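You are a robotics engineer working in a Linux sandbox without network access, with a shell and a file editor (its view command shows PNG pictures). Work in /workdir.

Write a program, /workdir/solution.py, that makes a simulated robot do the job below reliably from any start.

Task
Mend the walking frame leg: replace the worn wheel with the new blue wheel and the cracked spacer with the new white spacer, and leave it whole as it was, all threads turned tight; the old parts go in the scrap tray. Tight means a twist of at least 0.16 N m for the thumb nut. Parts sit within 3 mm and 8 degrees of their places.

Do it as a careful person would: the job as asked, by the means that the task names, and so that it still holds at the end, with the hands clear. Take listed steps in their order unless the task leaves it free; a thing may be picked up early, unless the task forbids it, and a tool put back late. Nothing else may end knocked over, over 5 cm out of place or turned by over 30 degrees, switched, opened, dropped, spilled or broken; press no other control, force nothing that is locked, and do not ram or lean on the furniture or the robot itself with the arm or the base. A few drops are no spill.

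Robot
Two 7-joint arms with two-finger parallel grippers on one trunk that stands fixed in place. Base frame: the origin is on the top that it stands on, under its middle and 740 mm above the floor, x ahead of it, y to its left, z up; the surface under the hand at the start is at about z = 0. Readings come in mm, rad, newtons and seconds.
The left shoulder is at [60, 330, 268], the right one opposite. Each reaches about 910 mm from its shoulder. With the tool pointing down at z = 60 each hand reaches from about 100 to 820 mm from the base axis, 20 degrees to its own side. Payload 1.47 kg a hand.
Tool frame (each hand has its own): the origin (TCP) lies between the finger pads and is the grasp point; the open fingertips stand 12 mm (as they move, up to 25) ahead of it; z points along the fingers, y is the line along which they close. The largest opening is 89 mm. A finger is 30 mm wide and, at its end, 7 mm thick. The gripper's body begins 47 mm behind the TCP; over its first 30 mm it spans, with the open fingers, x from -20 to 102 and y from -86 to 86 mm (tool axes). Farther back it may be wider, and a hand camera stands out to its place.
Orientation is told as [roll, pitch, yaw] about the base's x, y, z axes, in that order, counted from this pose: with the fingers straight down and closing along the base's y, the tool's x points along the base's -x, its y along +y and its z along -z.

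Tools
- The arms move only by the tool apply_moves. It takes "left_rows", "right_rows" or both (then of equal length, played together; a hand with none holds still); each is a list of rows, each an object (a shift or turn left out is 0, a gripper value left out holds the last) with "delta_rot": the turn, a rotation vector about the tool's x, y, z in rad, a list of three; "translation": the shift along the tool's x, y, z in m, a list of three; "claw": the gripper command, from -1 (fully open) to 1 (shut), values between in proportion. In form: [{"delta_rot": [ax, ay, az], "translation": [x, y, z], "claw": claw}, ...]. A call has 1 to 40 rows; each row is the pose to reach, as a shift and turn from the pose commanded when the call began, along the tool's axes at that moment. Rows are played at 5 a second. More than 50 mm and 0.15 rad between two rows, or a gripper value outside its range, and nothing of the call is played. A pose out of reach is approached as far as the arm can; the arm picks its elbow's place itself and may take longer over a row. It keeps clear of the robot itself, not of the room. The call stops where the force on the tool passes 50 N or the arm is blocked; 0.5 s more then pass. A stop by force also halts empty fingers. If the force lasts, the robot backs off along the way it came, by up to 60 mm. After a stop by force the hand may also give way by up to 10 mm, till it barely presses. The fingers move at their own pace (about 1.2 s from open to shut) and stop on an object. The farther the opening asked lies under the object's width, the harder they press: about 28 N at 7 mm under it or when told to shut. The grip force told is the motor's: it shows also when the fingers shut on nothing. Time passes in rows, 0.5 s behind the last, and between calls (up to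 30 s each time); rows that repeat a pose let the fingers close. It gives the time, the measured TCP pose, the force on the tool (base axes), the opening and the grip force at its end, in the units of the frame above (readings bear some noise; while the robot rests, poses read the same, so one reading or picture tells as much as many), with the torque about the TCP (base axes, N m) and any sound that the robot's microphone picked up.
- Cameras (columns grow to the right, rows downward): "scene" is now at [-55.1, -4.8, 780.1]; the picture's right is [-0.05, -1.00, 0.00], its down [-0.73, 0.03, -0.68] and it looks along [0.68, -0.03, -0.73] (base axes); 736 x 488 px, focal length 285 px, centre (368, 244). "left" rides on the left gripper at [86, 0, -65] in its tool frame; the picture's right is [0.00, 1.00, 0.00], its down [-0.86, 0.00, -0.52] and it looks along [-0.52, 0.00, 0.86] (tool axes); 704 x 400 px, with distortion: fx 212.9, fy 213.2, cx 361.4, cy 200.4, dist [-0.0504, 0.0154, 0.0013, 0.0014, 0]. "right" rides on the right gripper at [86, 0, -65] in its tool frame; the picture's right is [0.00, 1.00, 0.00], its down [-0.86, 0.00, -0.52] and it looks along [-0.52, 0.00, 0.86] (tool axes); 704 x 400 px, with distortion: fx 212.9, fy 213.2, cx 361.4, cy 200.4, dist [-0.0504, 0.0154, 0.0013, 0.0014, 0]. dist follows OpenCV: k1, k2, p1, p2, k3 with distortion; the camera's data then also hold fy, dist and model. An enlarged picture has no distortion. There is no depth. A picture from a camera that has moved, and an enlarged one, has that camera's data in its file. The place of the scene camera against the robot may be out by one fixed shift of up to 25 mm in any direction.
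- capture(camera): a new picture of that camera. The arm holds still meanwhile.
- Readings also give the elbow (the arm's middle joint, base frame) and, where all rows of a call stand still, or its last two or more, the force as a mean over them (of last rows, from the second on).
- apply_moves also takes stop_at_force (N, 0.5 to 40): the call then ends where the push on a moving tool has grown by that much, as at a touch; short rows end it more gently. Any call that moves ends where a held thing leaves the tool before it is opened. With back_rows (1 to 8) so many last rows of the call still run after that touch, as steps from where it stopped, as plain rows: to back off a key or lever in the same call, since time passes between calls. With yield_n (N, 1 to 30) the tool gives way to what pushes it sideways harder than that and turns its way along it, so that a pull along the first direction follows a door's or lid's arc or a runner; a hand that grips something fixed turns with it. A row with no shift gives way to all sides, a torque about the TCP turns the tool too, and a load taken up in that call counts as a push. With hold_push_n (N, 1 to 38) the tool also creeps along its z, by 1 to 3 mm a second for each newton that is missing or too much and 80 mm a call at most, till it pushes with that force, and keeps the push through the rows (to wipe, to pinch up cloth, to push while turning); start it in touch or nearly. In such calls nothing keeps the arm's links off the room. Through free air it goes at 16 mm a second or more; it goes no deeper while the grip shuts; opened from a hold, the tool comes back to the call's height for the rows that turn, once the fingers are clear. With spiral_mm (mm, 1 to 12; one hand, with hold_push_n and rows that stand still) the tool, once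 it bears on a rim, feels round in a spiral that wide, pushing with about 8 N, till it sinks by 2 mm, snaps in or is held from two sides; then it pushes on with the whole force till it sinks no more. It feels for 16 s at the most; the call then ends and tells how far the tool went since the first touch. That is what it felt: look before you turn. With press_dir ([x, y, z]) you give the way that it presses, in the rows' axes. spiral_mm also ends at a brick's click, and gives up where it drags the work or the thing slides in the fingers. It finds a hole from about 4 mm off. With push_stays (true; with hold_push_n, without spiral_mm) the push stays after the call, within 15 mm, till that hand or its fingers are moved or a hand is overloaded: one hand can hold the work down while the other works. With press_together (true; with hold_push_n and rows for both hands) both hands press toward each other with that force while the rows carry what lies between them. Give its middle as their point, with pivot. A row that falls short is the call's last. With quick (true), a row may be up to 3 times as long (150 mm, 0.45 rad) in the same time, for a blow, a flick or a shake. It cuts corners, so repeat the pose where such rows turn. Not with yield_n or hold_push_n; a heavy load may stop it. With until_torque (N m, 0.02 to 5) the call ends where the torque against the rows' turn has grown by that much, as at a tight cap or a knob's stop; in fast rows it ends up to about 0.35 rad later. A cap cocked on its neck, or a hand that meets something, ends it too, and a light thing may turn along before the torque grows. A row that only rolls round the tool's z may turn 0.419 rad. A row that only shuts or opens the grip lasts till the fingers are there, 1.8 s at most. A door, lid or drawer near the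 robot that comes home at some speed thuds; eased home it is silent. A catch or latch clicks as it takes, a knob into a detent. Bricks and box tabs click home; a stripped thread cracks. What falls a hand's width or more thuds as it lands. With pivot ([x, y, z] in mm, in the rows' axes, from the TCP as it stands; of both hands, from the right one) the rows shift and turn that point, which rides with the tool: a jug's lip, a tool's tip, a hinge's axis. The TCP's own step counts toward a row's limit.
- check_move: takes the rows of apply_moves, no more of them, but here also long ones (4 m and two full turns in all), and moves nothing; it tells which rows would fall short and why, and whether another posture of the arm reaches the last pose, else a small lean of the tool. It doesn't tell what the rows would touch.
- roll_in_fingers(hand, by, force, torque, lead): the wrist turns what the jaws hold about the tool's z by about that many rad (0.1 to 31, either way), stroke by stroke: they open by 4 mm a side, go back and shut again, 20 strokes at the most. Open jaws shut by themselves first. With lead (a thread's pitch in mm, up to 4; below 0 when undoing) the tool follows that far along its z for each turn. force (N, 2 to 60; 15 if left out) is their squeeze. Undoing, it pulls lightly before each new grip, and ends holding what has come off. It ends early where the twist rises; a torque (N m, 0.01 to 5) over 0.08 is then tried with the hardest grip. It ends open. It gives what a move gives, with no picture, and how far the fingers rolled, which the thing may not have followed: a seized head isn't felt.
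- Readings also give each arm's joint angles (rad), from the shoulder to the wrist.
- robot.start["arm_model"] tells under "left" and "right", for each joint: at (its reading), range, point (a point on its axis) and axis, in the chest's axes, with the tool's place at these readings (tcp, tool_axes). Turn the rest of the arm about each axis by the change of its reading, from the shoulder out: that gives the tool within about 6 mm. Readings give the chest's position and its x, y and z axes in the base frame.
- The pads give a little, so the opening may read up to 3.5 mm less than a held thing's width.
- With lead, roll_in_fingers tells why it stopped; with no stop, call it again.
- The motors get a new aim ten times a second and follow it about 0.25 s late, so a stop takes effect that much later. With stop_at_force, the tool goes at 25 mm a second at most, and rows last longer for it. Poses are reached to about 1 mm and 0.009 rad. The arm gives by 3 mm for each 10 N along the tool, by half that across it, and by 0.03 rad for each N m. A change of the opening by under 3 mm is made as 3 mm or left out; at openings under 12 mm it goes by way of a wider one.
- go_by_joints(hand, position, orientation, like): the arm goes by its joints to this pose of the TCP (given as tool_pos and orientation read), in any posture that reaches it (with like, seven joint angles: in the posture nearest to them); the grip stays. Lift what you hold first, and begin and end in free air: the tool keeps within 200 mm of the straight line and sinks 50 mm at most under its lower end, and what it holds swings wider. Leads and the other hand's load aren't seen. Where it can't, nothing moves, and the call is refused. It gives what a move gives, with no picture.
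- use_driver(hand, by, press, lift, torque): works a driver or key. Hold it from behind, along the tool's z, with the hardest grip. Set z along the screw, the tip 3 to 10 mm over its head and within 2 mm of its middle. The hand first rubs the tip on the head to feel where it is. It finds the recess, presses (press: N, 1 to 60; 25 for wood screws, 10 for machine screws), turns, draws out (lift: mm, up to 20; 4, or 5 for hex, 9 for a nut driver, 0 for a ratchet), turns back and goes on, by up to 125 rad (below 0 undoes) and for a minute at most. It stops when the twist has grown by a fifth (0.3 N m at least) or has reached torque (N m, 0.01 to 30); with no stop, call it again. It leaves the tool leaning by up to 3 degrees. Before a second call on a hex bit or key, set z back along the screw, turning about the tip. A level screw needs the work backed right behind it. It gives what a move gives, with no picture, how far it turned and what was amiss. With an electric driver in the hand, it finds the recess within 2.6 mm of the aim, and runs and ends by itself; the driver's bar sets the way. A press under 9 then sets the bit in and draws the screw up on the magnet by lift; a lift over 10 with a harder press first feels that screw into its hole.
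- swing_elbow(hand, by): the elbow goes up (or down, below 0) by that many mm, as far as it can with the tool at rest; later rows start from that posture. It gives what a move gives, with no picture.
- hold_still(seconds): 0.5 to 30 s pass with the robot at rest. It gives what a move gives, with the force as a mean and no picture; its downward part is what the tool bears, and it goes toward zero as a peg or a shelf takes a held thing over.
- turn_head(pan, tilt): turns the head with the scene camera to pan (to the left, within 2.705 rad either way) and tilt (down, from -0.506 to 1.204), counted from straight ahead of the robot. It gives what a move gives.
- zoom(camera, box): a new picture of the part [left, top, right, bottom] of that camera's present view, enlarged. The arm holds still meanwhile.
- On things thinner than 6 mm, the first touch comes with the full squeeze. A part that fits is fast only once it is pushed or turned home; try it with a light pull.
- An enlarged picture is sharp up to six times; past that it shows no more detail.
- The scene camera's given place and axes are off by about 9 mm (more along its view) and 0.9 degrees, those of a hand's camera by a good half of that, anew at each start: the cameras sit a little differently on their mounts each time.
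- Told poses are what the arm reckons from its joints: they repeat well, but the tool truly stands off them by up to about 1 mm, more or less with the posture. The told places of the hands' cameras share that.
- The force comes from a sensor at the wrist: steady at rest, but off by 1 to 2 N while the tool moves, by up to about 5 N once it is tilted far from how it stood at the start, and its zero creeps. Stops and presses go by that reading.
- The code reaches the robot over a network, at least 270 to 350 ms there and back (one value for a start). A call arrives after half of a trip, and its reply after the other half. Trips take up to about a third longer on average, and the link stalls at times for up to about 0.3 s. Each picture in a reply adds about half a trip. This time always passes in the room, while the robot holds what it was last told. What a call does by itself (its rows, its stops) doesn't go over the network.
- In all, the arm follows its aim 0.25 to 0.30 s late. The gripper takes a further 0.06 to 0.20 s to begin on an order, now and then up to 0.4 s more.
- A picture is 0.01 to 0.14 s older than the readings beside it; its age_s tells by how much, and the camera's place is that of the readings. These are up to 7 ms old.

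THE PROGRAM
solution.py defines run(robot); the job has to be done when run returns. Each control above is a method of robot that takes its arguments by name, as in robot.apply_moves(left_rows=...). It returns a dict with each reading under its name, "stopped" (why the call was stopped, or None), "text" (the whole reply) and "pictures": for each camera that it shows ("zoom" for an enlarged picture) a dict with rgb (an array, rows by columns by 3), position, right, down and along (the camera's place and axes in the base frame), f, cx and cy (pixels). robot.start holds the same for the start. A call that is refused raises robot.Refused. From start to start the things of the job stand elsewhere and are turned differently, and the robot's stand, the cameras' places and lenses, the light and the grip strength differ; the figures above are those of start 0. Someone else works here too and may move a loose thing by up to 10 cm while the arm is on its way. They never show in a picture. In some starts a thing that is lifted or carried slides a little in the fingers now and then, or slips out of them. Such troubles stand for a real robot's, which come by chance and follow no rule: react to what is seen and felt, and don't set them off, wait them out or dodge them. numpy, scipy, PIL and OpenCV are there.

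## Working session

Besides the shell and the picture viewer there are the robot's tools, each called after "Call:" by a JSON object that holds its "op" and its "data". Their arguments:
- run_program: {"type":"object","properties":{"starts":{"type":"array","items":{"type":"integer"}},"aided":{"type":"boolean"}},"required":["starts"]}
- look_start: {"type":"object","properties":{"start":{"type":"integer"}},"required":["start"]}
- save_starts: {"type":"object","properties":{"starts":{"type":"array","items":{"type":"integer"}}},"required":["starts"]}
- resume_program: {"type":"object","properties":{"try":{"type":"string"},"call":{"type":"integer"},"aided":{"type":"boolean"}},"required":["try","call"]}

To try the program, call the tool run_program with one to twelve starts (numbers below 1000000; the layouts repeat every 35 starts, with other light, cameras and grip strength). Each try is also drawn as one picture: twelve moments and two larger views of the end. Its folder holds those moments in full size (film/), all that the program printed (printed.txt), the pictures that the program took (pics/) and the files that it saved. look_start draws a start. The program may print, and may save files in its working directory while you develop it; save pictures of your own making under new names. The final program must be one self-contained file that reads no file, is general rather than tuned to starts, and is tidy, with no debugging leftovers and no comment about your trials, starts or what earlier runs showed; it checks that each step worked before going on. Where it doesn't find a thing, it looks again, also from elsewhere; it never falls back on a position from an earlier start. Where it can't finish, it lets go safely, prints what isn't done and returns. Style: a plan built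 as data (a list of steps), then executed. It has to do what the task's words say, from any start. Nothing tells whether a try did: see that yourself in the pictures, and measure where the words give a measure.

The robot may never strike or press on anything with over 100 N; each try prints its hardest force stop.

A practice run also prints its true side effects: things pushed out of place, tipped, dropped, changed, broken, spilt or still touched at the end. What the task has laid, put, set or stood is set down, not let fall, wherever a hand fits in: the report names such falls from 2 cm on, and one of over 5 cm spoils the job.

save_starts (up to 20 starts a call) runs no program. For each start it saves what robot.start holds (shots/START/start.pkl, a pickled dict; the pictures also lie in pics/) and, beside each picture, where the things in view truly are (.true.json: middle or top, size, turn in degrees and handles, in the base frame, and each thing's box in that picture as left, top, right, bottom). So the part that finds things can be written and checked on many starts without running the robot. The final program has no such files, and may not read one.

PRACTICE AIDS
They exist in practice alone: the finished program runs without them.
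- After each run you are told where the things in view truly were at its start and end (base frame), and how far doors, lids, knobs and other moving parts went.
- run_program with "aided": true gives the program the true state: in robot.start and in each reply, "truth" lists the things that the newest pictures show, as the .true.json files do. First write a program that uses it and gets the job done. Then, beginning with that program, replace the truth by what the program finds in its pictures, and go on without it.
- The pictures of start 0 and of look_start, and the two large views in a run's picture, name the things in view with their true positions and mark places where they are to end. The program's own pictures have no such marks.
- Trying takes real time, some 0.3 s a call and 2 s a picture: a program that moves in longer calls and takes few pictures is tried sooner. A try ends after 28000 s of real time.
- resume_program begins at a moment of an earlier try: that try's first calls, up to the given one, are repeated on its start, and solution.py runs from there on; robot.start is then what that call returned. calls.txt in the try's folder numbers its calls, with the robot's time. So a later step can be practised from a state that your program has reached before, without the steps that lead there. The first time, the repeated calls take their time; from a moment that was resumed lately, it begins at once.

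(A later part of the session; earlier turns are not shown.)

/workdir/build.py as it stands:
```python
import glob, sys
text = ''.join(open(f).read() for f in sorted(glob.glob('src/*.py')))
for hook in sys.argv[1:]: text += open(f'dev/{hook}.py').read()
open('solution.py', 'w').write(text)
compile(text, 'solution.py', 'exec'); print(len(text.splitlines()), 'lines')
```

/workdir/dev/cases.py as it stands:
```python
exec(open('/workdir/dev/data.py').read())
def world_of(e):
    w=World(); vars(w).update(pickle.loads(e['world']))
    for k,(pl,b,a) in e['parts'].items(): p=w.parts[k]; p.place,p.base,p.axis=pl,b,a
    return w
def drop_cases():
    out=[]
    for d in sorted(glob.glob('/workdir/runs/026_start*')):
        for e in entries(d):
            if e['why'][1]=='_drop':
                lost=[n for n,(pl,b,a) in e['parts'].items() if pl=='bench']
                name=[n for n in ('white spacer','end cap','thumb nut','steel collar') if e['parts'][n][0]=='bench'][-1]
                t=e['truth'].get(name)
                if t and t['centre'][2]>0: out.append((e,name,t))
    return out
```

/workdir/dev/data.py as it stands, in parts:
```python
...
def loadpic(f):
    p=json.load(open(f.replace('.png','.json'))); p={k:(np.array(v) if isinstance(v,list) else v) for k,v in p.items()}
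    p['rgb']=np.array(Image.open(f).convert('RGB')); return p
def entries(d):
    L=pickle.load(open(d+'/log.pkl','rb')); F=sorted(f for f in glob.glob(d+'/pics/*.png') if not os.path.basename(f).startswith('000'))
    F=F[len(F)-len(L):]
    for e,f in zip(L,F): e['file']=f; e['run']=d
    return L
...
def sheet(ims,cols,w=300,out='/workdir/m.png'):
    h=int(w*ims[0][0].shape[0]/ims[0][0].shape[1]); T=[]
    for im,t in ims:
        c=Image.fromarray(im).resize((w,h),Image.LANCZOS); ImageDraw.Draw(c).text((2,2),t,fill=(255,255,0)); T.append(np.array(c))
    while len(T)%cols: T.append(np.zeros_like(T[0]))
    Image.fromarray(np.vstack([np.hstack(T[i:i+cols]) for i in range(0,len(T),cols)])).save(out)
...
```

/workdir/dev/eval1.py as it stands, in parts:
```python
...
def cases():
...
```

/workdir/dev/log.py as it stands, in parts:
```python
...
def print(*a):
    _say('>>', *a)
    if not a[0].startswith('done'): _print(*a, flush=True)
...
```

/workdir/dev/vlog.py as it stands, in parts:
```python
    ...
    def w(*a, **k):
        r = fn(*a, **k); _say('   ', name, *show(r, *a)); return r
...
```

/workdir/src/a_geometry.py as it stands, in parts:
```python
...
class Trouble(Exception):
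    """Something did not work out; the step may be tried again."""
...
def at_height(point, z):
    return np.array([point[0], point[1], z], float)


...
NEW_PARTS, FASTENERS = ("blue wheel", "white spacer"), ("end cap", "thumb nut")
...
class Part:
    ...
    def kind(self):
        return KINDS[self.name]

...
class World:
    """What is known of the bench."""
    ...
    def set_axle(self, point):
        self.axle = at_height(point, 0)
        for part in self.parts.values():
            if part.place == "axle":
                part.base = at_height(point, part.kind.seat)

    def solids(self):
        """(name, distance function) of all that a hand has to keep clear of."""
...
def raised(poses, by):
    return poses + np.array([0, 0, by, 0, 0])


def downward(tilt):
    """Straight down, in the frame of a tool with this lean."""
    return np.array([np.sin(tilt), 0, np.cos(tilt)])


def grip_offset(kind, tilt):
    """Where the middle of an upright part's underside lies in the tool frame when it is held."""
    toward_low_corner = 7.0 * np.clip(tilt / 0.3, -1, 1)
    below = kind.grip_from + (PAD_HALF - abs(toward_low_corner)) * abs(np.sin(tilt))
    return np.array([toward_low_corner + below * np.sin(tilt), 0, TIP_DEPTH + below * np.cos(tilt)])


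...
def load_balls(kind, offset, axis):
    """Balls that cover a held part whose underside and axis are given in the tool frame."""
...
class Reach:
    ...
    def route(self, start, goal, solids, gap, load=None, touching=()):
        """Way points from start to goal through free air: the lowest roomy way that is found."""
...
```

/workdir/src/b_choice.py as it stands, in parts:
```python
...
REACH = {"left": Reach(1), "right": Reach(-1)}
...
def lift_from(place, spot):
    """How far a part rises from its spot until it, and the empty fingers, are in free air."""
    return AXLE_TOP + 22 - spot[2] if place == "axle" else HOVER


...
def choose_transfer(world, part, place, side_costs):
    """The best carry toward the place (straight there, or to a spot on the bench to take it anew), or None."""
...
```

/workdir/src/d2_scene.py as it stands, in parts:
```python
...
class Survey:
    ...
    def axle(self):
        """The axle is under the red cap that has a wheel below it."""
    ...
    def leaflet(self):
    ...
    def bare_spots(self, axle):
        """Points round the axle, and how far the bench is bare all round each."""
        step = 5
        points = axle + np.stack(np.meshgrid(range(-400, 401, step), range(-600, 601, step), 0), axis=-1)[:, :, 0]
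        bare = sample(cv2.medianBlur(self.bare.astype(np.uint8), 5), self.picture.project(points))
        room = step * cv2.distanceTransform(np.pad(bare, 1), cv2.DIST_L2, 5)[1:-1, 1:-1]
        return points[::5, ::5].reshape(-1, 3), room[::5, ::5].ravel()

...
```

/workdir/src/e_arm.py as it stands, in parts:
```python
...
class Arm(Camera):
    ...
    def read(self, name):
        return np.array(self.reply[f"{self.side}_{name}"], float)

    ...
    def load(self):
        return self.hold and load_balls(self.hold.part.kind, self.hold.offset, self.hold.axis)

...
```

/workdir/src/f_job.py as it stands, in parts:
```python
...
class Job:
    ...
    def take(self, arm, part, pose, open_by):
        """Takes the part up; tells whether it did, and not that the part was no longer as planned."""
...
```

```bash
cd /workdir && cat > dev/plan2.py <<'E'
exec(open('/workdir/dev/data.py').read())
import time,sys
WS=pickle.load(open('/workdir/dev/worlds.pkl','rb'))
STEPS=[('end cap','bench'),('thumb nut','bench'),('steel collar','bench'),('worn wheel','tray'),('cracked spacer','tray'),('white spacer','axle'),('blue wheel','axle'),('steel collar','axle'),('thumb nut','axle'),('end cap','axle')]
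def world_for(s):
    v,T=WS[s]; w=World(); vars(w).update(pickle.loads(pickle.dumps(v)))
    sh=at_height(T['worn wheel']['centre'],0)-w.axle
    w.set_axle(w.axle+sh); w.leaflet=(w.leaflet[0]+sh*0.9,w.leaflet[1]); w.bare_spots=(w.bare_spots[0]+sh,w.bare_spots[1]); w.tray=(w.tray[0]+sh,w.tray[1])
    for n in NEW_PARTS: w.parts[n].base=at_height(T[n]['centre'],0)
    return w
if __name__=='__main__':
  for s in [int(a) for a in sys.argv[1:]] or sorted(WS):
    try: w=world_for(s)
    except KeyError as k: print(s,'no truth',k); continue
    t0=time.time(); out=[]
    d={k:np.linalg.norm(w.axle[:2]-r.shoulder[:2]) for k,r in REACH.items()}; worker=min(d,key=d.get)
    sc={k:0 if k==worker else 40 for k in d}
    try:
        for n,pl in STEPS:
            p=w.parts[n]; o=n[:1]+n.split()[1][0]+':'
            for k in range(3):
                if p.place==pl: break
                t=choose_transfer(w,p,pl,sc)
                if t is None: raise Trouble('none')
                sc={k:0 if k==t.side else 40 for k in d}; tilt=t.take[4]
                a=raised(t.take,lift_from(p.place,p.base)); b=raised(t.put,lift_from(t.place,t.spot)); p.place='hand'
                way=REACH[t.side].route(a,b,w.solids(),p.kind.width,load_balls(p.kind,grip_offset(p.kind,tilt),-downward(tilt)))
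                o+=f"{t.side[0].upper()}{np.degrees(tilt):.0f}/{t.cost:.0f}"+('>' if t.place!=pl else '')
                p.place=t.place; p.base=t.spot
            out.append(o)
    except Trouble as e: out.append('TROUBLE '+n+' '+str(e))
    print(s,' '.join(out[3:7]+[o for o in out[7:] if 'TROUB' in o or '>' in o]),'%.0fs'%(time.time()-t0),flush=True)
E
timeout 560 python3 dev/plan2.py
```

```text
0 ww:R-15/39 cs:R30/75 ws:L30/76 bw:L-15/37 2s
1 ww:R-15/41 cs:R30/78 ws:L30/98 bw:L-15/37 4s
2 ww:R0/23 cs:R30/52 ws:R0/163>R30/47 bw:L0/40 3s
3 ww:L-15/49 cs:R30/96 ws:R30/57 bw:L15/52 4s
4 ww:R0/62 cs:R30/52 ws:R30/58 bw:L15/53 2s
5 ww:R-15/41 cs:R30/64 ws:R30/51 bw:R-15/30 2s
7 ww:R0/22 cs:R30/62 ws:L30/117 bw:L15/17 4s
8 ww:R0/22 cs:R30/71 ws:R30/58 bw:L0/40 3s
10 ww:R0/22 cs:R30/46 ws:R30/87 bw:R-15/17 2s
11 ww:R0/62 cs:R30/47 ws:L30/71 bw:L15/14 2s
12 ww:R0/63 cs:R30/63 ws:R30/54 bw:R-15/33 2s
13 ww:R30/120 cs:R30/187>R-15/80 ws:R-15/183>R30/59 bw:L-15/60 8s
14 ww:R0/24 cs:R30/46 ws:R30/58 bw:R0/4 2s
16 ww:R0/22 cs:R30/54 ws:R30/53 bw:L15/56 2s
17 ww:R0/22 cs:R30/46 ws:R30/55 bw:R0/13 2s
18 ww:R0/31 cs:R30/61 ws:R30/55 bw:R-15/21 2s
19 ww:R0/22 cs:R30/45 ws:R30/51 bw:R-15/21 2s
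20 ww:R0/63 cs:R30/72 ws:R30/65 bw:R0/0 2s
21 ww:R0/34 cs:R30/66 ws:R30/54 bw:R30/62 2s
22 ww:R0/69 cs:R30/46 ws:L30/93 bw:L-15/15 3s
23 ww:R0/63 cs:R30/49 ws:L30/70 bw:L15/12 2s
24 ww:R0/69 cs:R30/70 ws:R30/76 bw:L0/48 2s
25 ww:R-15/79 cs:R30/75 ws:L30/66 bw:L0/13 2s
26 ww:R0/30 cs:R30/68 ws:R30/47 bw:L-15/55 2s
27 ww:R-15/77 cs:R30/75 ws:R30/69 bw:L15/52 2s
29 ww:R0/63 cs:R30/73 ws:R30/94 bw:L0/40 2s
30 ww:R0/63 cs:R30/60 ws:R30/61 bw:L0/40 2s
31 ww:R0/23 cs:R30/50 ws:R30/62 bw:R-15/17 2s
32 ww:R0/63 cs:R30/54 ws:L30/65 bw:L15/12 2s
33 ww:R0/23 cs:R30/50 ws:R30/67 bw:R0/0 2s
34 ww:R-15/77 cs:R30/65 ws:L30/72 bw:L15/13 3s
63 ww:R0/37 cs:R30/61 ws:L30/127 bw:L15/17 4s
```

```bash
cd /workdir && python3 build.py log vlog && ls runs | tail -3
```

```text
1773 lines
026_start3
026_start5
026_start7
```

Call:
{"op": "run_program", "data": {"starts": [4,11,13,16,3,7,10,12,14,24,27,63], "aided": true}}

```text
start 4: the program ran to its end; ended at 915 s after 266 calls; force stops 0; side effects: none; picture: runs/027_start4/film.png
truly, at the start (base frame, mm): white spacer middle [534.0, 67.0, 8.0], turned -107.0 degrees; blue wheel middle [573.0, 255.0, 19.0], turned -34.0 degrees; thumb nut middle [540.0, -10.0, 124.0], turned 90.0 degrees; end cap middle [540.0, -10.0, 144.0], turned 90.0 degrees; worn wheel middle [540.0, -10.0, 87.0], turned 90.0 degrees; scrap tray top [687.0, -218.0, 4.0], turned 81.0 degrees; leaflet middle [290.0, 2.0, 133.0], turned 91.0 degrees
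truly, at the end (base frame, mm): white spacer middle [540.0, -10.0, 60.0], turned -113.0 degrees; blue wheel middle [540.0, -10.0, 87.0], turned -14.0 degrees; steel collar middle [540.0, -10.0, 111.0], turned 158.0 degrees; thumb nut middle [540.0, -10.0, 124.0], turned -81.0 degrees; end cap middle [540.0, -10.0, 144.0], turned 93.0 degrees; worn wheel middle [693.0, -185.0, 23.0], turned 81.0 degrees; cracked spacer middle [680.0, -278.0, 12.0], turned -114.0 degrees; scrap tray top [687.0, -218.0, 4.0], turned 81.0 degrees
  the steel collar does not go down the axle
  the end cap is not as it was
real s 1424

start 11: the program ran to its end; ended at 844 s after 229 calls; force stops 0; side effects: none; picture: runs/027_start11/film.png
truly, at the start (base frame, mm): white spacer middle [742.0, 214.0, 8.0], turned 35.0 degrees; blue wheel middle [498.0, 145.0, 19.0], turned -122.0 degrees; thumb nut middle [540.0, -10.0, 124.0], turned 90.0 degrees; end cap middle [540.0, -10.0, 144.0], turned 90.0 degrees; worn wheel middle [540.0, -10.0, 87.0], turned 90.0 degrees; scrap tray top [691.0, -234.0, 4.0], turned 95.0 degrees; leaflet middle [279.0, -49.0, 133.0], turned 89.0 degrees
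truly, at the end (base frame, mm): white spacer middle [540.0, -10.0, 60.0], turned -1.0 degrees; blue wheel middle [540.0, -10.0, 87.0], turned -89.0 degrees; steel collar middle [540.0, -10.0, 111.0], turned 90.0 degrees; thumb nut middle [540.0, -10.0, 124.0], turned -97.0 degrees; end cap middle [540.0, -10.0, 144.0], turned 95.0 degrees; worn wheel middle [699.0, -264.0, 23.0], turned 96.0 degrees; cracked spacer middle [686.0, -171.0, 12.0], turned 93.0 degrees; scrap tray top [691.0, -234.0, 4.0], turned 95.0 degrees
real s 1364

start 13: the program ran to its end; ended at 1030 s after 290 calls; force stops 0; side effects: none; picture: runs/027_start13/film.png
truly, at the start (base frame, mm): white spacer middle [665.0, 302.0, 8.0], turned -55.0 degrees; blue wheel middle [774.0, 304.0, 19.0], turned -99.0 degrees; steel collar middle [640.0, 190.0, 111.0], turned 90.0 degrees; thumb nut middle [640.0, 190.0, 124.0], turned 90.0 degrees; end cap middle [640.0, 190.0, 144.0], turned 90.0 degrees; worn wheel middle [640.0, 190.0, 87.0], turned 90.0 degrees; scrap tray top [765.0, -146.0, 4.0], turned 68.0 degrees; leaflet middle [412.0, 141.0, 133.0], turned 85.0 degrees
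truly, at the end (base frame, mm): white spacer middle [640.0, 190.0, 60.0], turned -85.0 degrees; blue wheel middle [640.0, 190.0, 87.0], turned -145.0 degrees; steel collar middle [640.0, 190.0, 111.0], turned 89.0 degrees; thumb nut middle [640.0, 190.0, 124.0], turned -89.0 degrees; end cap middle [640.0, 190.0, 144.0], turned 87.0 degrees; worn wheel middle [757.0, -177.0, 23.0], turned 95.0 degrees; cracked spacer middle [758.0, -79.0, 12.0], turned -118.0 degrees; scrap tray top [765.0, -146.0, 4.0], turned 68.0 degrees
  the right camera could not be calibrated
  the right camera could not be calibrated
  the white spacer is not as it was
real s 1591

start 16: the program ran to its end; ended at 873 s after 231 calls; force stops 0; side effects: none; picture: runs/027_start16/film.png
truly, at the start (base frame, mm): white spacer middle [687.0, 71.0, 8.0], turned 137.0 degrees; blue wheel middle [634.0, 217.0, 19.0], turned 146.0 degrees; steel collar middle [590.0, -60.0, 111.0], turned 90.0 degrees; thumb nut middle [590.0, -60.0, 124.0], turned 90.0 degrees; end cap middle [590.0, -60.0, 144.0], turned 90.0 degrees; worn wheel middle [590.0, -60.0, 87.0], turned 90.0 degrees; cracked spacer middle [590.0, -60.0, 60.0], turned 90.0 degrees; scrap tray top [690.0, -399.0, 4.0], turned 64.0 degrees; leaflet middle [381.0, -89.0, 133.0], turned 96.0 degrees; scrap tray middle [690.0, -399.0, 13.0], turned 64.0 degrees
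truly, at the end (base frame, mm): white spacer middle [590.0, -60.0, 60.0], turned 166.0 degrees; blue wheel middle [590.0, -60.0, 87.0], turned -124.0 degrees; steel collar middle [590.0, -61.0, 111.0], turned 98.0 degrees; thumb nut middle [590.0, -60.0, 124.0], turned -86.0 degrees; end cap middle [590.0, -60.0, 144.0], turned 139.0 degrees; worn wheel middle [707.0, -372.0, 23.0], turned 94.0 degrees; cracked spacer middle [666.0, -458.0, 12.0], turned -135.0 degrees; scrap tray top [690.0, -399.0, 4.0], turned 64.0 degrees
  the steel collar slipped out of the fingers
real s 1379

start 3: the program ran to its end; ended at 945 s after 259 calls; force stops 0; side effects: none; picture: runs/027_start3/film.png
truly, at the start (base frame, mm): white spacer middle [567.0, 215.0, 8.0], turned -99.0 degrees; blue wheel middle [541.0, 373.0, 19.0], turned -34.0 degrees; thumb nut middle [540.0, 90.0, 124.0], turned 90.0 degrees; end cap middle [540.0, 90.0, 144.0], turned 90.0 degrees; worn wheel middle [540.0, 90.0, 87.0], turned 90.0 degrees; cracked spacer middle [540.0, 90.0, 60.0], turned 90.0 degrees; scrap tray top [691.0, -76.0, 4.0], turned 86.0 degrees; leaflet middle [310.0, 33.0, 133.0], turned 99.0 degrees
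truly, at the end (base frame, mm): white spacer middle [540.0, 90.0, 60.0], turned -33.0 degrees; blue wheel middle [540.0, 90.0, 87.0], turned -36.0 degrees; steel collar middle [540.0, 90.0, 111.0], turned 99.0 degrees; thumb nut middle [540.0, 90.0, 124.0], turned 95.0 degrees; end cap middle [540.0, 90.0, 144.0], turned 89.0 degrees; worn wheel middle [692.0, -46.0, 23.0], turned 17.0 degrees; cracked spacer middle [685.0, -140.0, 12.0], turned -141.0 degrees; scrap tray top [691.0, -76.0, 4.0], turned 86.0 degrees; yarn peg middle [510.0, -660.0, 69.0], turned 90.0 degrees
  the white spacer is not as it was
  the fingers missed the white spacer
  the fingers missed the white spacer
  the white spacer is not as it was
real s 1455

start 7: the program ran to its end; ended at 869 s after 219 calls; force stops 0; side effects: none; picture: runs/027_start7/film.png
truly, at the start (base frame, mm): white spacer middle [829.0, 96.0, 8.0], turned 41.0 degrees; blue wheel middle [630.0, 179.0, 19.0], turned -111.0 degrees; thumb nut middle [590.0, -60.0, 124.0], turned 90.0 degrees; end cap middle [590.0, -60.0, 144.0], turned 90.0 degrees; worn wheel middle [590.0, -60.0, 87.0], turned 90.0 degrees; scrap tray top [723.0, -351.0, 4.0], turned 67.0 degrees; leaflet middle [384.0, -55.0, 133.0], turned 98.0 degrees
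truly, at the end (base frame, mm): white spacer middle [590.0, -60.0, 60.0], turned -77.0 degrees; blue wheel middle [590.0, -60.0, 87.0], turned -110.0 degrees; steel collar middle [590.0, -60.0, 111.0], turned 112.0 degrees; thumb nut middle [590.0, -60.0, 124.0], turned -58.0 degrees; end cap middle [590.0, -60.0, 144.0], turned 138.0 degrees; worn wheel middle [710.0, -382.0, 23.0], turned 93.0 degrees; cracked spacer middle [715.0, -282.0, 12.0], turned 96.0 degrees; scrap tray top [723.0, -351.0, 4.0], turned 67.0 degrees
real s 1343

start 10: the program ran to its end; ended at 916 s after 232 calls; force stops 0; side effects: none; picture: runs/027_start10/film.png
truly, at the start (base frame, mm): white spacer middle [816.0, -38.0, 8.0], turned -176.0 degrees; blue wheel middle [579.0, 164.0, 19.0], turned -79.0 degrees; thumb nut middle [590.0, -10.0, 124.0], turned 90.0 degrees; end cap middle [590.0, -10.0, 144.0], turned 90.0 degrees; worn wheel middle [590.0, -10.0, 87.0], turned 90.0 degrees; scrap tray top [692.0, -365.0, 4.0], turned 69.0 degrees; leaflet middle [325.0, -6.0, 133.0], turned 90.0 degrees
truly, at the end (base frame, mm): white spacer middle [590.0, -10.0, 60.0], turned -98.0 degrees; blue wheel middle [590.0, -10.0, 87.0], turned -97.0 degrees; steel collar middle [590.0, -10.0, 111.0], turned 68.0 degrees; thumb nut middle [590.0, -10.0, 124.0], turned 97.0 degrees; end cap middle [590.0, -10.0, 144.0], turned 120.0 degrees; worn wheel middle [702.0, -338.0, 23.0], turned 92.0 degrees; cracked spacer middle [667.0, -425.0, 12.0], turned 38.0 degrees; scrap tray top [692.0, -365.0, 4.0], turned 69.0 degrees
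  the blue wheel is not as it was
real s 1439

start 12: the program ran to its end; ended at 889 s after 236 calls; force stops 0; side effects: none; picture: runs/027_start12/film.png
truly, at the start (base frame, mm): white spacer middle [741.0, 66.0, 8.0], turned 115.0 degrees; blue wheel middle [549.0, 238.0, 19.0], turned -132.0 degrees; steel collar middle [540.0, 90.0, 111.0], turned 90.0 degrees; thumb nut middle [540.0, 90.0, 124.0], turned 90.0 degrees; end cap middle [540.0, 90.0, 144.0], turned 90.0 degrees; worn wheel middle [540.0, 90.0, 87.0], turned 90.0 degrees; cracked spacer middle [540.0, 90.0, 60.0], turned 90.0 degrees; scrap tray top [676.0, -257.0, 4.0], turned 65.0 degrees; leaflet middle [294.0, 31.0, 133.0], turned 95.0 degrees
truly, at the end (base frame, mm): white spacer middle [540.0, 90.0, 60.0], turned -176.0 degrees; blue wheel middle [540.0, 90.0, 87.0], turned -83.0 degrees; steel collar middle [540.0, 89.0, 111.0], turned 74.0 degrees; thumb nut middle [540.0, 90.0, 124.0], turned 90.0 degrees; end cap middle [540.0, 90.0, 144.0], turned 90.0 degrees; worn wheel middle [693.0, -227.0, 23.0], turned 80.0 degrees; cracked spacer middle [652.0, -318.0, 12.0], turned -145.0 degrees; scrap tray top [676.0, -257.0, 4.0], turned 65.0 degrees; yarn peg middle [510.0, -660.0, 69.0], turned 90.0 degrees
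real s 1377

start 14: the program ran to its end; ended at 790 s after 195 calls; force stops 0; side effects: none; picture: runs/027_start14/film.png
truly, at the start (base frame, mm): white spacer middle [663.0, 110.0, 8.0], turned -111.0 degrees; blue wheel middle [531.0, 147.0, 19.0], turned -159.0 degrees; thumb nut middle [540.0, -60.0, 124.0], turned 90.0 degrees; end cap middle [540.0, -60.0, 144.0], turned 90.0 degrees; worn wheel middle [540.0, -60.0, 87.0], turned 90.0 degrees; cracked spacer middle [540.0, -60.0, 60.0], turned 90.0 degrees; scrap tray top [621.0, -413.0, 4.0], turned 76.0 degrees; leaflet middle [281.0, -139.0, 133.0], turned 90.0 degrees
truly, at the end (base frame, mm): white spacer middle [540.0, -60.0, 60.0], turned -84.0 degrees; blue wheel middle [540.0, -60.0, 87.0], turned -163.0 degrees; steel collar middle [540.0, -61.0, 111.0], turned 134.0 degrees; thumb nut middle [540.0, -60.0, 124.0], turned -89.0 degrees; end cap middle [540.0, -60.0, 144.0], turned 91.0 degrees; worn wheel middle [631.0, -383.0, 23.0], turned 102.0 degrees; cracked spacer middle [608.0, -475.0, 12.0], turned 11.0 degrees; scrap tray top [621.0, -413.0, 4.0], turned 76.0 degrees
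real s 1329

start 24: the program ran to its end; ended at 906 s after 240 calls; force stops 0; side effects: none; picture: runs/027_start24/film.png
truly, at the start (base frame, mm): white spacer middle [701.0, -13.0, 8.0], turned 96.0 degrees; blue wheel middle [730.0, 252.0, 19.0], turned -69.0 degrees; thumb nut middle [590.0, 40.0, 124.0], turned 90.0 degrees; end cap middle [590.0, 40.0, 144.0], turned 90.0 degrees; worn wheel middle [590.0, 40.0, 87.0], turned 90.0 degrees; scrap tray top [712.0, -314.0, 4.0], turned 112.0 degrees; leaflet middle [377.0, 34.0, 133.0], turned 78.0 degrees
truly, at the end (base frame, mm): blue wheel middle [590.0, 40.0, 87.0], turned -68.0 degrees; steel collar middle [590.0, 40.0, 111.0], turned 82.0 degrees; thumb nut middle [590.0, 40.0, 124.0], turned 73.0 degrees; end cap middle [590.0, 40.0, 144.0], turned 167.0 degrees; worn wheel middle [721.0, -340.0, 23.0], turned 89.0 degrees; cracked spacer middle [688.0, -253.0, 12.0], turned -127.0 degrees; scrap tray top [712.0, -314.0, 4.0], turned 112.0 degrees
real s 1369

start 27: the program ran to its end; ended at 878 s after 237 calls; force stops 0; side effects: none; picture: runs/027_start27/film.png
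truly, at the start (base frame, mm): white spacer middle [722.0, 67.0, 8.0], turned -17.0 degrees; blue wheel middle [420.0, 364.0, 19.0], turned 20.0 degrees; steel collar middle [590.0, 140.0, 111.0], turned 90.0 degrees; thumb nut middle [590.0, 140.0, 124.0], turned 90.0 degrees; end cap middle [590.0, 140.0, 144.0], turned 90.0 degrees; worn wheel middle [590.0, 140.0, 87.0], turned 90.0 degrees; cracked spacer middle [590.0, 140.0, 60.0], turned 90.0 degrees; scrap tray top [705.0, -219.0, 4.0], turned 121.0 degrees; leaflet middle [387.0, 32.0, 133.0], turned 86.0 degrees
truly, at the end (base frame, mm): white spacer middle [590.0, 140.0, 60.0], turned 19.0 degrees; blue wheel middle [590.0, 140.0, 87.0], turned 18.0 degrees; steel collar middle [590.0, 140.0, 111.0], turned 83.0 degrees; thumb nut middle [590.0, 140.0, 124.0], turned 85.0 degrees; end cap middle [590.0, 140.0, 144.0], turned 116.0 degrees; worn wheel middle [723.0, -249.0, 23.0], turned 102.0 degrees; cracked spacer middle [676.0, -164.0, 12.0], turned -80.0 degrees; scrap tray top [705.0, -219.0, 4.0], turned 121.0 degrees
real s 1388

start 63: the program ran to its end; ended at 865 s after 218 calls; force stops 0; side effects: none; picture: runs/027_start63/film.png
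truly, at the start (base frame, mm): white spacer middle [809.0, -1.0, 8.0], turned -9.0 degrees; blue wheel middle [597.0, 137.0, 19.0], turned -107.0 degrees; thumb nut middle [590.0, -60.0, 124.0], turned 90.0 degrees; end cap middle [590.0, -60.0, 144.0], turned 90.0 degrees; worn wheel middle [590.0, -60.0, 87.0], turned 90.0 degrees; scrap tray top [735.0, -281.0, 4.0], turned 88.0 degrees; leaflet middle [365.0, -72.0, 133.0], turned 101.0 degrees
truly, at the end (base frame, mm): white spacer middle [590.0, -60.0, 60.0], turned -70.0 degrees; blue wheel middle [590.0, -60.0, 87.0], turned -9.0 degrees; steel collar middle [590.0, -60.0, 111.0], turned 99.0 degrees; thumb nut middle [590.0, -60.0, 124.0], turned -104.0 degrees; end cap middle [590.0, -60.0, 144.0], turned -176.0 degrees; worn wheel middle [736.0, -314.0, 23.0], turned 99.0 degrees; cracked spacer middle [765.0, -214.0, 12.0], turned 104.0 degrees; scrap tray top [735.0, -281.0, 4.0], turned 88.0 degrees
real s 1382
```

```bash
cd /workdir && cp -r src src_v27 && grep -n ">>" runs/027_start3/log.txt | cut -c1-100 | sed -n 8,18p; n=$(grep -n "is not as it was" runs/027_start3/log.txt | head -1 | cut -d: -f1); sed -n "$((n-8)),$((n+48))p" runs/027_start3/log.txt | cut -c1-260 | sed 's/  */ /g'
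```

```text
130:    >> done: lift off the cracked spacer
131:    >> done: gather what has strayed
139:    >>   the white spacer is not as it was
150:    >>   the fingers missed the white spacer
160:    >>   the fingers missed the white spacer
172:    >>   the white spacer is not as it was
190:    >> done: fit the white spacer
208:    >> done: fit the blue wheel
227:    >> done: refit the steel collar
256:    >> done: screw the thumb nut on tight
279:    >> done: press the end cap on
 >> done: gather what has strayed
 choose_transfer white spacer right [560.74 214.94 30.91 3.22 0.52] -> [534.73 92.96 82.91 2.72 0.52] axle cost 58
 #129 t496 r go<travel [555.5 -60.5 170. 0.79 0.52] F [-0.4 -0.2 0.7] Mz 0.0 gap 46.1 q237 [ 0.91 0.05 -0.23] el 3
 #130 t500 r go<travel [543.2 140.6 234.9 3.31 0.52] F [-0.6 0.6 0.4] Mz -0.04 gap 46.1 q237 [ 0.46 0.42 -2.04] el 37
 #131 t503 r go<travel [561.2 213.3 79.1 3.22 0.52] F [-1. 0.7 0.7] Mz -0.04 gap 46.1 q237 [ 0.91 0.25 -1.8 ] el 29
 find_part #132 white spacer [567. 215. 0.] 20 [(0.14, [549.1, 212.7, 8.0], 1), (0.11, [551.2, 215.0, 12.0], 0)] ('true', [567.0, 215.0, 8.0], 'tilt', 0)
 find_part #133 white spacer [567. 215. 0.] 80 [(0.26, [486.5, 237.0, 8.0], 1), (0.14, [631.6, 278.0, 8.0], 1)] ('true', [567.0, 215.0, 8.0], 'tilt', 0)
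 find_part #134 white spacer [486. 237. 0.] 20 [(0.28, [486.9, 237.3, 8.0], 1), (0.27, [485.7, 236.6, 8.0], 1)] ('true', [567.0, 215.0, 8.0], 'tilt', 0)
 >> the white spacer is not as it was
 choose_transfer white spacer left [492.92 239.78 30.91 0.39 0.52] -> [546.79 92.44 82.91 0.34 0.52] axle cost 94
 #135 t512 r go<go_high [390.6 30.9 368.6 0.82 0. ] F [-1. 0.6 0. ] Mz 0.02 gap 46.1 q237 [0.05 0.14 0.02] el 1
 #136 t514 r unfold<park [ 249.8 -559.6 399.7 -0.88 0. ] F [-0.6 0.5 0.4] Mz 0.01 gap 46.1 q237 [-0.57 -0.02 0.01] el 4
 #137 t518 l unfold<call_out [538.5 227.8 369.7 -0.21 -0. ] F [ 0.4 -0.3 0. ] Mz -0.01 gap 89.0 q237 [0.05 0.15 0. ] el 2
 #138 t522 l go<travel [492.4 237.6 79.5 0.39 0.52] F [ 0.4 -0.2 0.2] Mz -0.02 gap 45.4 q237 [0.47 0.09 0.39] el 8
 find_part #139 white spacer [487. 237. 0.] 20 [(0.27, [497.7, 241.5, 8.0], 1), (0.18, [502.2, 244.3, 12.0], 0)] ('true', [567.0, 215.0, 8.0], 'tilt', 0)
 find_part #140 white spacer [498. 242. 0.] 20 [(0.25, [497.6, 241.7, 8.0], 1), (0.19, [485.4, 236.3, 12.0], 0)] ('true', [567.0, 215.0, 8.0], 'tilt', 0)
 #141 t527 l grip<take [504.3 244.2 50.3 0.39 0.53] F [ 0.5 -0.5 0.3] Mz -0.05 gap 45.4 q237 [0.55 0.08 0.36] el 9
 #142 t529 l grip<take [503.7 244.1 30.7 0.39 0.51] F [ 0.4 -0.6 0.3] Mz -0.05 gap 45.4 q237 [0.58 0.08 0.36] el 10
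 #143 t531 l open_to<grip [504.3 243.6 32.3 0.39 0.51] F [ 0.8 -0.8 3.4] Mz -0.05 gap 0.0 q237 [0.58 0.08 0.36] el 10
 >> the fingers missed the white spacer
 #144 t532 l open_to<recover [503.3 243.9 31. 0.39 0.51] F [ 0.6 -0.4 0.4] Mz -0.05 gap 40.0 q237 [0.58 0.08 0.36] el 10
 #145 t535 l rise<rise_clear [503.5 243.8 60.8 0.39 0.51] F [0.4 0.1 0. ] Mz -0.01 gap 40.0 q237 [0.52 0.08 0.37] el 9
 choose_transfer white spacer left [503.99 242.97 30.91 0.2 0.52] -> [546.79 92.44 82.91 0.34 0.52] axle cost 51
 #146 t536 l go<travel [503.8 242.6 78.3 0.2 0.53] F [ 0.7 -0.1 0.4] Mz -0.03 gap 46.1 q237 [0.53 0.1 0.27] el 11
 find_part #147 white spacer [498. 242. 0.] 20 [(0.26, [491.7, 243.0, 8.0], 1), (0.19, [495.2, 246.5, 12.0], 0)] ('true', [567.0, 215.0, 8.0], 'tilt', 0)
 find_part #148 white spacer [492. 243. 0.] 20 [(0.25, [492.1, 242.6, 8.0], 1), (0.17, [496.5, 245.5, 12.0], 0)] ('true', [567.0, 215.0, 8.0], 'tilt', 0)
 #149 t540 l grip<take [498.9 243.9 50.9 0.2 0.52] F [ 0.9 -0.2 0.3] Mz -0.03 gap 46.1 q237 [0.56 0.09 0.26] el 11
 #150 t543 l grip<take [499. 244.3 30.9 0.2 0.52] F [ 0.4 -0.2 0.3] Mz -0.02 gap 46.1 q237 [0.59 0.09 0.27] el 11
 #151 t545 l open_to<grip [499. 244.5 32. 0.2 0.52] F [ 1.2 -0.1 2.5] Mz -0.03 gap 0.0 q237 [0.59 0.09 0.27] el 11
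 >> the fingers missed the white spacer
 #152 t547 l open_to<recover [498.9 244.3 31.1 0.2 0.52] F [ 0.5 -0.2 0.3] Mz -0.02 gap 40.0 q237 [0.59 0.09 0.27] el 11
 #153 t549 l rise<rise_clear [498.3 244.2 61.3 0.2 0.52] F [ 0.1 -0.3 0. ] Mz -0.04 gap 40.0 q237 [0.53 0.09 0.27] el 10
 choose_transfer white spacer left [498.11 245.18 30.91 0.4 0.52] -> [546.79 92.44 82.91 0.34 0.52] axle cost 54
 choose_rescue white spacer [492.12 242.64 8. ] [0. 0. 1.] left [495.99 245.29 29.52 0.6 0.26] -> [592.96 261.85 33.52 -0.52 0.26] bench cost 139
 #154 t552 l go<travel [495.7 245.5 77.6 0.61 0.26] F [ 0.6 -0.1 0. ] Mz -0.03 gap 36.8 q237 [0.28 0.05 0.58] el 3
 find_part #155 white spacer [492. 243. 0.] 20 [(0.26, [485.6, 243.3, 8.0], 1), (0.24, [476.6, 236.8, 12.0], 0)] ('true', [567.0, 215.0, 8.0], 'tilt', 0)
 find_part #156 white spacer [486. 243. 0.] 20 [(0.25, [475.9, 237.2, 12.0], 0), (0.25, [486.2, 244.0, 8.0], 1)] ('true', [567.0, 215.0, 8.0], 'tilt', 0)
 find_part #157 white spacer [476. 237. 0.] 20 [(0.26, [485.7, 243.0, 8.0], 1), (0.18, [475.6, 239.0, 12.0], 0)] ('true', [567.0, 215.0, 8.0], 'tilt', 0)
 find_part #158 white spacer [486. 243. 0.] 20 [(0.25, [476.2, 237.0, 12.0], 0), (0.24, [485.7, 243.2, 8.0], 1)] ('true', [567.0, 215.0, 8.0], 'tilt', 0)
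 find_part #159 white spacer [486. 243. 0.] 80 [(0.58, [565.5, 213.5, 8.0], 1), (0.36, [485.9, 243.3, 8.0], 1)] ('true', [567.0, 215.0, 8.0], 'tilt', 0)
 find_part #160 white spacer [565. 214. 0.] 20 [(0.57, [565.7, 213.5, 8.0], 1), (0.57, [565.7, 213.5, 8.0], 1)] ('true', [567.0, 215.0, 8.0], 'tilt', 0)
 >> the white spacer is not as it was
 choose_transfer white spacer left [570.06 208.74 30.91 -0.83 0.52] -> [546.79 92.44 82.91 0.34 0.52] axle cost 33
 #161 t562 l go<travel [570.9 208.7 78.4 -0.83 0.52] F [ 0. -0.2 0. ] Mz -0.02 gap 46.1 q237 [ 0.74 0.17 -0.34] el 20
 find_part #162 white spacer [566. 214. 0.] 20 [(0.58, [566.1, 213.7, 8.0], 1), (0.25, [560.4, 219.3, 12.0], 0)] ('true', [567.0, 215.0, 8.0], 'tilt', 0)
 #163 t565 l grip<take [569.9 208.7 50.3 -0.83 0.52] F [0.2 0.1 0.1] Mz 0.02 gap 46.1 q237 [ 0.78 0.17 -0.33] el 21
 #164 t568 l grip<take [570.8 208.7 31.4 -0.83 0.52] F [ 0.1 -0.5 0.3] Mz -0.02 gap 46.1 q237 [ 0.81 0.17 -0.32] el 21
 #165 t569 l open_to<grip [570.5 208.5 31.1 -0.83 0.52] F [ 0.5 -0.3 0.5] Mz 0.0 gap 23.7 q237 [ 0.81 0.17 -0.32] el 21
 #166 t572 l rise<take [570.9 208.6 78.4 -0.83 0.52] F [ 0.4 -0.3 0.2] Mz 0.0 gap 23.7 q237 [ 0.74 0.17 -0.34] el 20
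 #167 t577 l go<travel [547.3 92.8 198.8 0.34 0.53] F [ 0.4 -0.1 -0.2] Mz -0.02 gap 23.7 q237 [0.63 0.1 0.64] el 9
 find_held #168 white spacer 0.35 [ 9.59 0. 30.43] was [ 9.56 -0. 30.36] ('true', [542.0, 91.0, 175.0], 'tilt', 0)
 #169 t579 l settle<thread_on [547.2 92.4 183.7 0.34 0.52] F [ 0.5 -0.1 0.2] Mz -0.02 gap 23.7 q237 [0.63 0.09 0.64] el 8
 #170 t582 l feel_down<thread_on [546.4 91.8 174.7 0.34 0.52] F [-0.1 -0.3 0.6] Mz -0.04 gap 23.7 q237 [0.64 0.09 0.64] el 8 stopped in row 10 (left hand): the force on the tool changed by as much as was asked; the commanded pose now l
 #171 t591 l press_down<thread_on [545. 91.5 94.2 0.33 0.52] F [ 0.5 0.1 -0.1] Mz 0.0 gap 23.7 q237 [0.72 0.09 0.58] el 10 the left tool went since the first touch: [-1.3, -0.2, -80.3]
 #172 t593 l feel_down<thread_on [545.5 91.6 83.4 0.33 0.52] F [-0.4 -0.2 0.7] Mz -0.03 gap 23.7 q237 [0.73 0.09 0.58] el 10 stopped in row 6 (left hand): the force on the tool changed by as much as was asked; the commanded pose now li
 #173 t595 l press_down<thread_on [545.6 91.5 83.4 0.33 0.52] F [-3.2 0.1 8.2] Mz -0.01 gap 23.7 q237 [0.73 0.09 0.58] el 10
 #174 t597 l open_to<let_go [545.5 91.6 83.3 0.33 0.52] F [ 0. -0.3 -0.1] Mz -0.02 gap 45.4 q237 [0.73 0.09 0.58] el 10
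```

```bash
cd /workdir && n=$(grep -n "does not go down" runs/027_start4/log.txt | head -1 | cut -d: -f1); sed -n "$((n-22)),$((n+14))p" runs/027_start4/log.txt | cut -c1-260 | sed 's/  */ /g'; echo; grep -n "solve_mount\|calibrated" runs/027_start13/log.txt | cut -c1-220
```

```text
 #166 t566 l rise<let_go [542.6 -10.2 212.3 0.18 0.27] F [ 0.6 -0.3 -0.2] Mz -0.03 gap 52.5 q237 [0.63 0.19 0.76] el 16
 find_on_axle #167 blue wheel 0.56 [540.62 -9.68 65.19] ('true', [540.0, -10.0, 87.0], 'tilt', 0)
 >> done: fit the blue wheel
 choose_transfer steel collar left [463.36 91.12 26.8 1.67 0. ] -> [540.6 -9.55 132.8 1.58 0. ] axle cost 40
 #168 t572 l go<travel [464.1 90.9 74.5 1.66 0.01] F [ 0.3 -0.4 0.1] Mz 0.0 gap 46.4 q237 [0.23 0.03 2.2 ] el 2
 find_part #169 steel collar [463. 91. 0.] 20 [(0.58, [464.6, 92.1, 4.5], 1), (0.27, [464.7, 99.0, 12.0], 0)] ('true', [464.0, 90.0, 5.0], 'tilt', 0)
 #170 t575 l grip<take [464.2 92. 38.4 1.66 -0. ] F [ 0.2 -0.1 0.1] Mz -0.01 gap 46.4 q237 [0.32 0.02 2.21] el 2
 #171 t577 l grip<take [464.3 92.9 26.8 1.66 -0. ] F [ 0.3 -0.4 0.3] Mz 0.0 gap 46.4 q237 [0.35 0.02 2.21] el 2
 #172 t578 l settle<grip [465.1 91.4 27.6 1.67 -0. ] F [ 0.3 -0.2 -0.1] Mz -0.01 gap 46.4 q237 [0.35 0.03 2.2 ] el 2
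 #173 t579 l settle<grip [464.6 92.6 27.3 1.66 -0. ] F [ 0. -0.2 -0.1] Mz -0.01 gap 46.4 q237 [0.34 0.02 2.21] el 2
 #174 t580 l open_to<grip [464.5 92.6 27.2 1.66 -0. ] F [ 0.2 -0.3 0. ] Mz -0.01 gap 23.7 q237 [0.34 0.02 2.21] el 2
 #175 t583 l rise<take [464.9 92.4 74.2 1.66 -0. ] F [ 0.3 -0.4 -0.4] Mz -0.01 gap 23.7 q237 [0.23 0.02 2.2 ] el 1
 #176 t587 l go<travel [540.5 -9.1 194.7 1.58 0. ] F [ 0.4 -0.5 -0.3] Mz -0.01 gap 23.7 q237 [0.42 0.07 2.22] el 5
 find_held #177 steel collar 0.47 [-0.56 0. 27.04] was [-0.49 0. 27.2 ] ('true', [540.0, -12.0, 172.0], 'tilt', 0)
 #178 t589 l settle<thread_on [541.2 -8.7 178.7 1.59 0. ] F [ 0.2 -0.3 -0.1] Mz 0.0 gap 23.7 q237 [0.44 0.07 2.22] el 5
 #179 t592 l feel_down<thread_on [540.4 -8.5 170.2 1.58 0. ] F [-0.1 0. 0.2] Mz -0.01 gap 23.7 q237 [0.44 0.07 2.22] el 5 stopped in row 10 (left hand): the force on the tool changed by as much as was asked; the commanded pose now l
 #180 t595 l press_down<thread_on [540.5 -7.9 162.2 1.59 0.01] F [ 0.7 -0.6 0.6] Mz -0.01 gap 22.1 q237 [0.45 0.07 2.21] el 5 the left tool went since the first touch: [-0.1, 0.6, -8.3] stopped in row 3 (left hand): it sank and bears again, or is h
 #181 t596 l feel_down<thread_on [540.5 -7.9 162.1 1.59 0.01] F [ 0.4 -0.3 0.4] Mz -0.01 gap 22.1 q237 [0.45 0.07 2.21] el 5 stopped in row 3 (left hand): the force on the tool changed by as much as was asked; the commanded pose now li
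 #182 t598 l feel_down<thread_on [540.5 -7.8 162.1 1.59 0.01] F [ 0.3 -0.2 0.4] Mz -0.01 gap 22.1 q237 [0.45 0.07 2.21] el 5 stopped in row 3 (left hand): the force on the tool changed by as much as was asked; the commanded pose now li
 #183 t599 l feel_down<thread_on [540.3 -7.8 162. 1.58 0.01] F [ 0.1 -0.3 0.5] Mz 0.0 gap 22.1 q237 [0.44 0.07 2.21] el 6 stopped in row 3 (left hand): the force on the tool changed by as much as was asked; the commanded pose now li
 #184 t600 l feel_down<thread_on [540.3 -7.8 162. 1.59 0.01] F [ 0.2 -0.4 0.3] Mz 0.0 gap 22.1 q237 [0.44 0.07 2.21] el 6 stopped in row 3 (left hand): the force on the tool changed by as much as was asked; the commanded pose now li
 #185 t602 l feel_down<thread_on [540.5 -8. 162. 1.59 0.01] F [0.1 0. 0.4] Mz -0.01 gap 22.1 q237 [0.45 0.06 2.21] el 6 stopped in row 3 (left hand): the force on the tool changed by as much as was asked; the commanded pose now li
 >> the steel collar does not go down the axle
 #186 t604 l rise<rise_clear [540.5 -7.6 200. 1.59 0. ] F [ 0.4 -0.5 -0.5] Mz -0.01 gap 22.1 q237 [0.42 0.06 2.21] el 5
 #187 t609 l go<travel [688.9 115.2 74.3 1.67 0.01] F [ 0.4 -0.5 -0.5] Mz -0.01 gap 22.1 q237 [ 0.83 -0.03 1.98] el 3
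 #188 t611 l feel_down<set_down [689.3 115.5 38.9 1.67 0.01] F [ 0.2 -0.4 -0.1] Mz -0.01 gap 22.1 q237 [ 0.89 -0.03 1.98] el 3
 #189 t613 l feel_down<set_down [689. 115. 30.9 1.67 0.01] F [ 0.5 -0.4 0.4] Mz -0.01 gap 22.1 q237 [ 0.9 -0.03 1.98] el 3 stopped in row 7 (left hand): the force on the tool changed by as much as was asked; the commanded pose now li
 #190 t615 l open_to<let_go [689. 115. 30.8 1.67 0.01] F [ 0.4 -0.7 -0.1] Mz 0.0 gap 46.4 q237 [ 0.9 -0.03 1.98] el 3
 #191 t617 l rise<let_go [689.2 115.3 78.9 1.67 0.01] F [ 0.3 -0.5 -0.2] Mz -0.01 gap 46.4 q237 [ 0.83 -0.03 1.98] el 4
 find_part #192 steel collar [689. 114. 0.] 20 [(0.59, [689.5, 114.8, 4.5], 1), (0.27, [689.8, 121.6, 12.0], 0)] ('true', [689.0, 113.0, 5.0], 'tilt', 0)
 #193 t619 l open_to<recover [689.1 115.3 78.7 1.67 0.01] F [ 0.4 -0.5 -0.1] Mz -0.01 gap 46.4 q237 [ 0.83 -0.03 1.98] el 4
 #194 t622 l rise<rise_clear [689.4 115. 107.8 1.67 0.01] F [ 0.4 -0.6 -0.1] Mz -0.01 gap 46.4 q237 [ 0.81 -0.04 1.98] el 3
 choose_transfer steel collar left [689.46 114.83 26.8 -0.33 0. ] -> [540.6 -9.55 132.8 -0.42 0. ] axle cost 0
 #195 t626 l go<travel [689.4 114.5 75.5 -0.33 -0.01] F [ 0.5 -0.4 -0.1] Mz 0.0 gap 46.4 q237 [0.86 0.3 0.13] el 34
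 find_part #196 steel collar [689. 115. 0.] 20 [(0.59, [691.1, 113.0, 4.5], 1), (0.31, [695.3, 112.1, 4.5], 1)] ('true', [689.0, 113.0, 5.0], 'tilt', 0)
 #197 t630 l grip<take [691.2 113.5 39.2 -0.33 0.01] F [ 0.6 -0.6 -0.1] Mz -0.01 gap 46.4 q237 [0.93 0.28 0.14] el 33
 #198 t631 l grip<take [690.7 113.1 27.4 -0.33 -0. ] F [ 0.4 -0.4 0. ] Mz -0.01 gap 46.4 q237 [0.94 0.28 0.14] el 35

13:        solve_mount end cap 6 [-4.21  1.55  3.16] [-0.31 -0.6  -0.17] [640.62 189.97 135.  ] 2.2 ('true', [640.0, 190.0, 144.0], 'tilt', 0)
91:    >>   the right camera could not be calibrated
103:    >>   the right camera could not be calibrated
111:        solve_mount worn wheel 4 [ 3.33  2.13 -7.3 ] [ 0.22 -0.06 -0.09] [639.27 188.5   68.  ] 2.4 ('true', [640.0, 190.0, 87.0], 'tilt', 0)
```

```bash
cd /workdir && sed -n 76,112p runs/027_start13/log.txt | cut -c1-130 | sed 's/  */ /g' | awk 'NR<20 || NR>26'; cat > t.py <<'E'
exec(open('/workdir/dev/cases.py').read())
L=entries('runs/027_start3'); ims=[]
for e in L:
    if e['n'] in (132,133,139,159): ims.append((loadpic(e['file'])['rgb'],str(e['n'])))
L=entries('runs/027_start13')
c=[e for e in L if e['cam']=='right' and 'calibrate' in e['why']]
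print(len(c))
for e in c[:5]+c[-3:]: ims.append((loadpic(e['file'])['rgb'],str(e['n'])+e['part']))
sheet(ims,4,w=380)
E
python3 t.py
```

```text
 find_tray (array([ 764.75, -147.97, 0. ]), np.float64(68.39683679374203)) {'name': 'scrap tray', 'top': [765.0, -146.0
 choose_transfer worn wheel right [638.71 183.76 118.41 -1.87 0.52] -> [ 751.6 -184.07 54.41 -1.78 0.52] tray co
 #74 t349 l go<go_high [468.1 59.7 370.7 -0.59 0. ] F [ 0. -0.1 -0.4] Mz -0.01 gap 88.8 q237 [0.06 0.32 0.01] el 4
 #75 t352 l unfold<park [250.7 559.9 400. 0.88 0. ] F [ 0.1 0. -0.3] Mz -0.01 gap 88.8 q237 [-0.56 -0.02 0.01] el 4
 #76 t355 r unfold<call_out [424.2 -2.8 370. 0.73 -0. ] F [ 0.1 -0.4 0.2] Mz -0.02 gap 88.8 q237 [0.05 0.19 0.01] el 
 #77 t359 r go<travel [615.4 165.6 234.7 0.73 -0.4 ] F [0. 0.1 0. ] Mz 0.0 gap 88.8 q237 [0.7 0.17 0.07] el 16
 #79 t362 r go<travel [562. 120.2 235.6 2.03 -0.4 ] F [ 0.1 -0.2 0.2] Mz 0.0 gap 88.8 q237 [ 0.76 0.59 -1.34] el 51
 #81 t365 r go<travel [563.1 120.3 149.7 2.03 0. ] F [ 0. -0.2 -0.3] Mz -0.01 gap 88.8 q237 [ 0.85 0.4 -1.16] el 36
 #83 t369 r go<travel [640.2 189.6 150.4 0.73 -0.4 ] F [0.1 0. 0.5] Mz -0.01 gap 88.8 q237 [0.93 0.15 0.07] el 14
 #85 t373 r go<travel [562.7 119.9 149.9 -0.57 -0.01] F [ 0.4 -0.2 0.6] Mz 0.0 gap 88.8 q237 [ 0.82 -0.09 1.27] el 7
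 #87 t376 r go<travel [561.4 120. 234.9 -0.57 -0.4 ] F [-0.2 -0.2 0.3] Mz 0.0 gap 88.8 q237 [ 0.7 -0.24 1.46] el 20
 #89 t380 r go<travel [569.6 199.8 155.3 0.8 -0.4] F [ 0.2 -0.2 -0.1] Mz 0.01 gap 88.8 q237 [0.73 0.2 0.11] el 23
 #91 t384 r go<travel [544.7 175.8 156. 2.11 -0.4 ] F [ 0.1 -0.2 0.4] Mz -0.01 gap 88.8 q237 [ 0.95 0.64 -1.32] el 59
 #93 t390 r go<travel [543.9 175.3 156.3 -0.49 -0.4 ] F [ 0.6 -0.2 0. ] Mz -0.01 gap 88.8 q237 [ 0.87 -0.26 1.47] el 23
 #95 t394 r go<travel [553.1 255.1 156.8 0.87 -0.4 ] F [ 0.3 -0.2 0.3] Mz 0.01 gap 88.8 q237 [0.86 0.19 0.1 ] el 20
 >> the right camera could not be calibrated
 #97 t396 r open_to<recover [552.9 255.2 157.1 0.87 -0.4 ] F [0.2 0.3 0.1] Mz -0.02 gap 88.8 q237 [0.86 0.19 0.1 ] el 19
 #98 t399 r go<travel [635.6 185.4 234.9 0.74 -0.4 ] F [0. 0. 0.2] Mz -0.02 gap 88.8 q237 [0.86 0.17 0.06] el 12
 #100 t404 r go<travel [557.2 116.9 234.7 2.03 -0. ] F [ 0. -0.1 0.1] Mz -0.01 gap 88.8 q237 [ 0.82 0.4 -1.19] el 27
 #116 t439 r go<travel [569.2 278.7 156.4 0.88 -0.39] F [ 0.3 0. -0.1] Mz 0.01 gap 88.8 q237 [1.03 0.16 0.06] el 11
 >> the right camera could not be calibrated
 #118 t441 r open_to<recover [569.3 278.6 157.1 0.88 -0.4 ] F [ 0. 0.2 -0.2] Mz -0.01 gap 88.8 q237 [1.03 0.16 0.06] el
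 #119 t443 r go<travel [615.6 169.2 235.1 0.73 -0.4 ] F [0.3 0.5 0.2] Mz 0.0 gap 88.8 q237 [0.71 0.14 0.06] el 13
 #121 t447 r go<travel [564.2 122.4 235.4 2.03 -0.4 ] F [-0.2 0.1 0.3] Mz -0.02 gap 88.8 q237 [ 0.76 0.53 -1.35] el 44
 #123 t449 r go<travel [564.1 122.6 149.7 2.03 -0.01] F [-0.1 -0.3 -0.2] Mz -0.01 gap 88.8 q237 [ 0.86 0.35 -1.19] el 31
 #125 t453 r go<travel [642.9 193. 149.6 0.73 -0.4 ] F [0.2 0.1 0.1] Mz 0.02 gap 88.8 q237 [0.96 0.1 0.05] el 8
 #127 t457 r go<travel [563.9 122.3 149.5 -0.57 -0. ] F [ 0.3 -0.2 0.2] Mz -0.01 gap 88.8 q237 [ 0.83 -0.13 1.25] el 10
 #129 t460 r go<travel [565.3 121.6 235.2 -0.57 -0.4 ] F [ 0. 0.1 -0.3] Mz -0.03 gap 88.8 q237 [ 0.72 -0.29 1.43] el 23
 solve_mount worn wheel 4 [ 3.33 2.13 -7.3 ] [ 0.22 -0.06 -0.09] [639.27 188.5 68. ] 2.4 ('true', [640.0, 190.0, 87.0],
 #131 t465 r go<travel [ 538.4 -162.3 326.5 1.96 -0.05] F [ 0.2 -0.1 -0.1] Mz -0.01 gap 88.8 q237 [ 0.1 -0.09 -1.66] 
26
```

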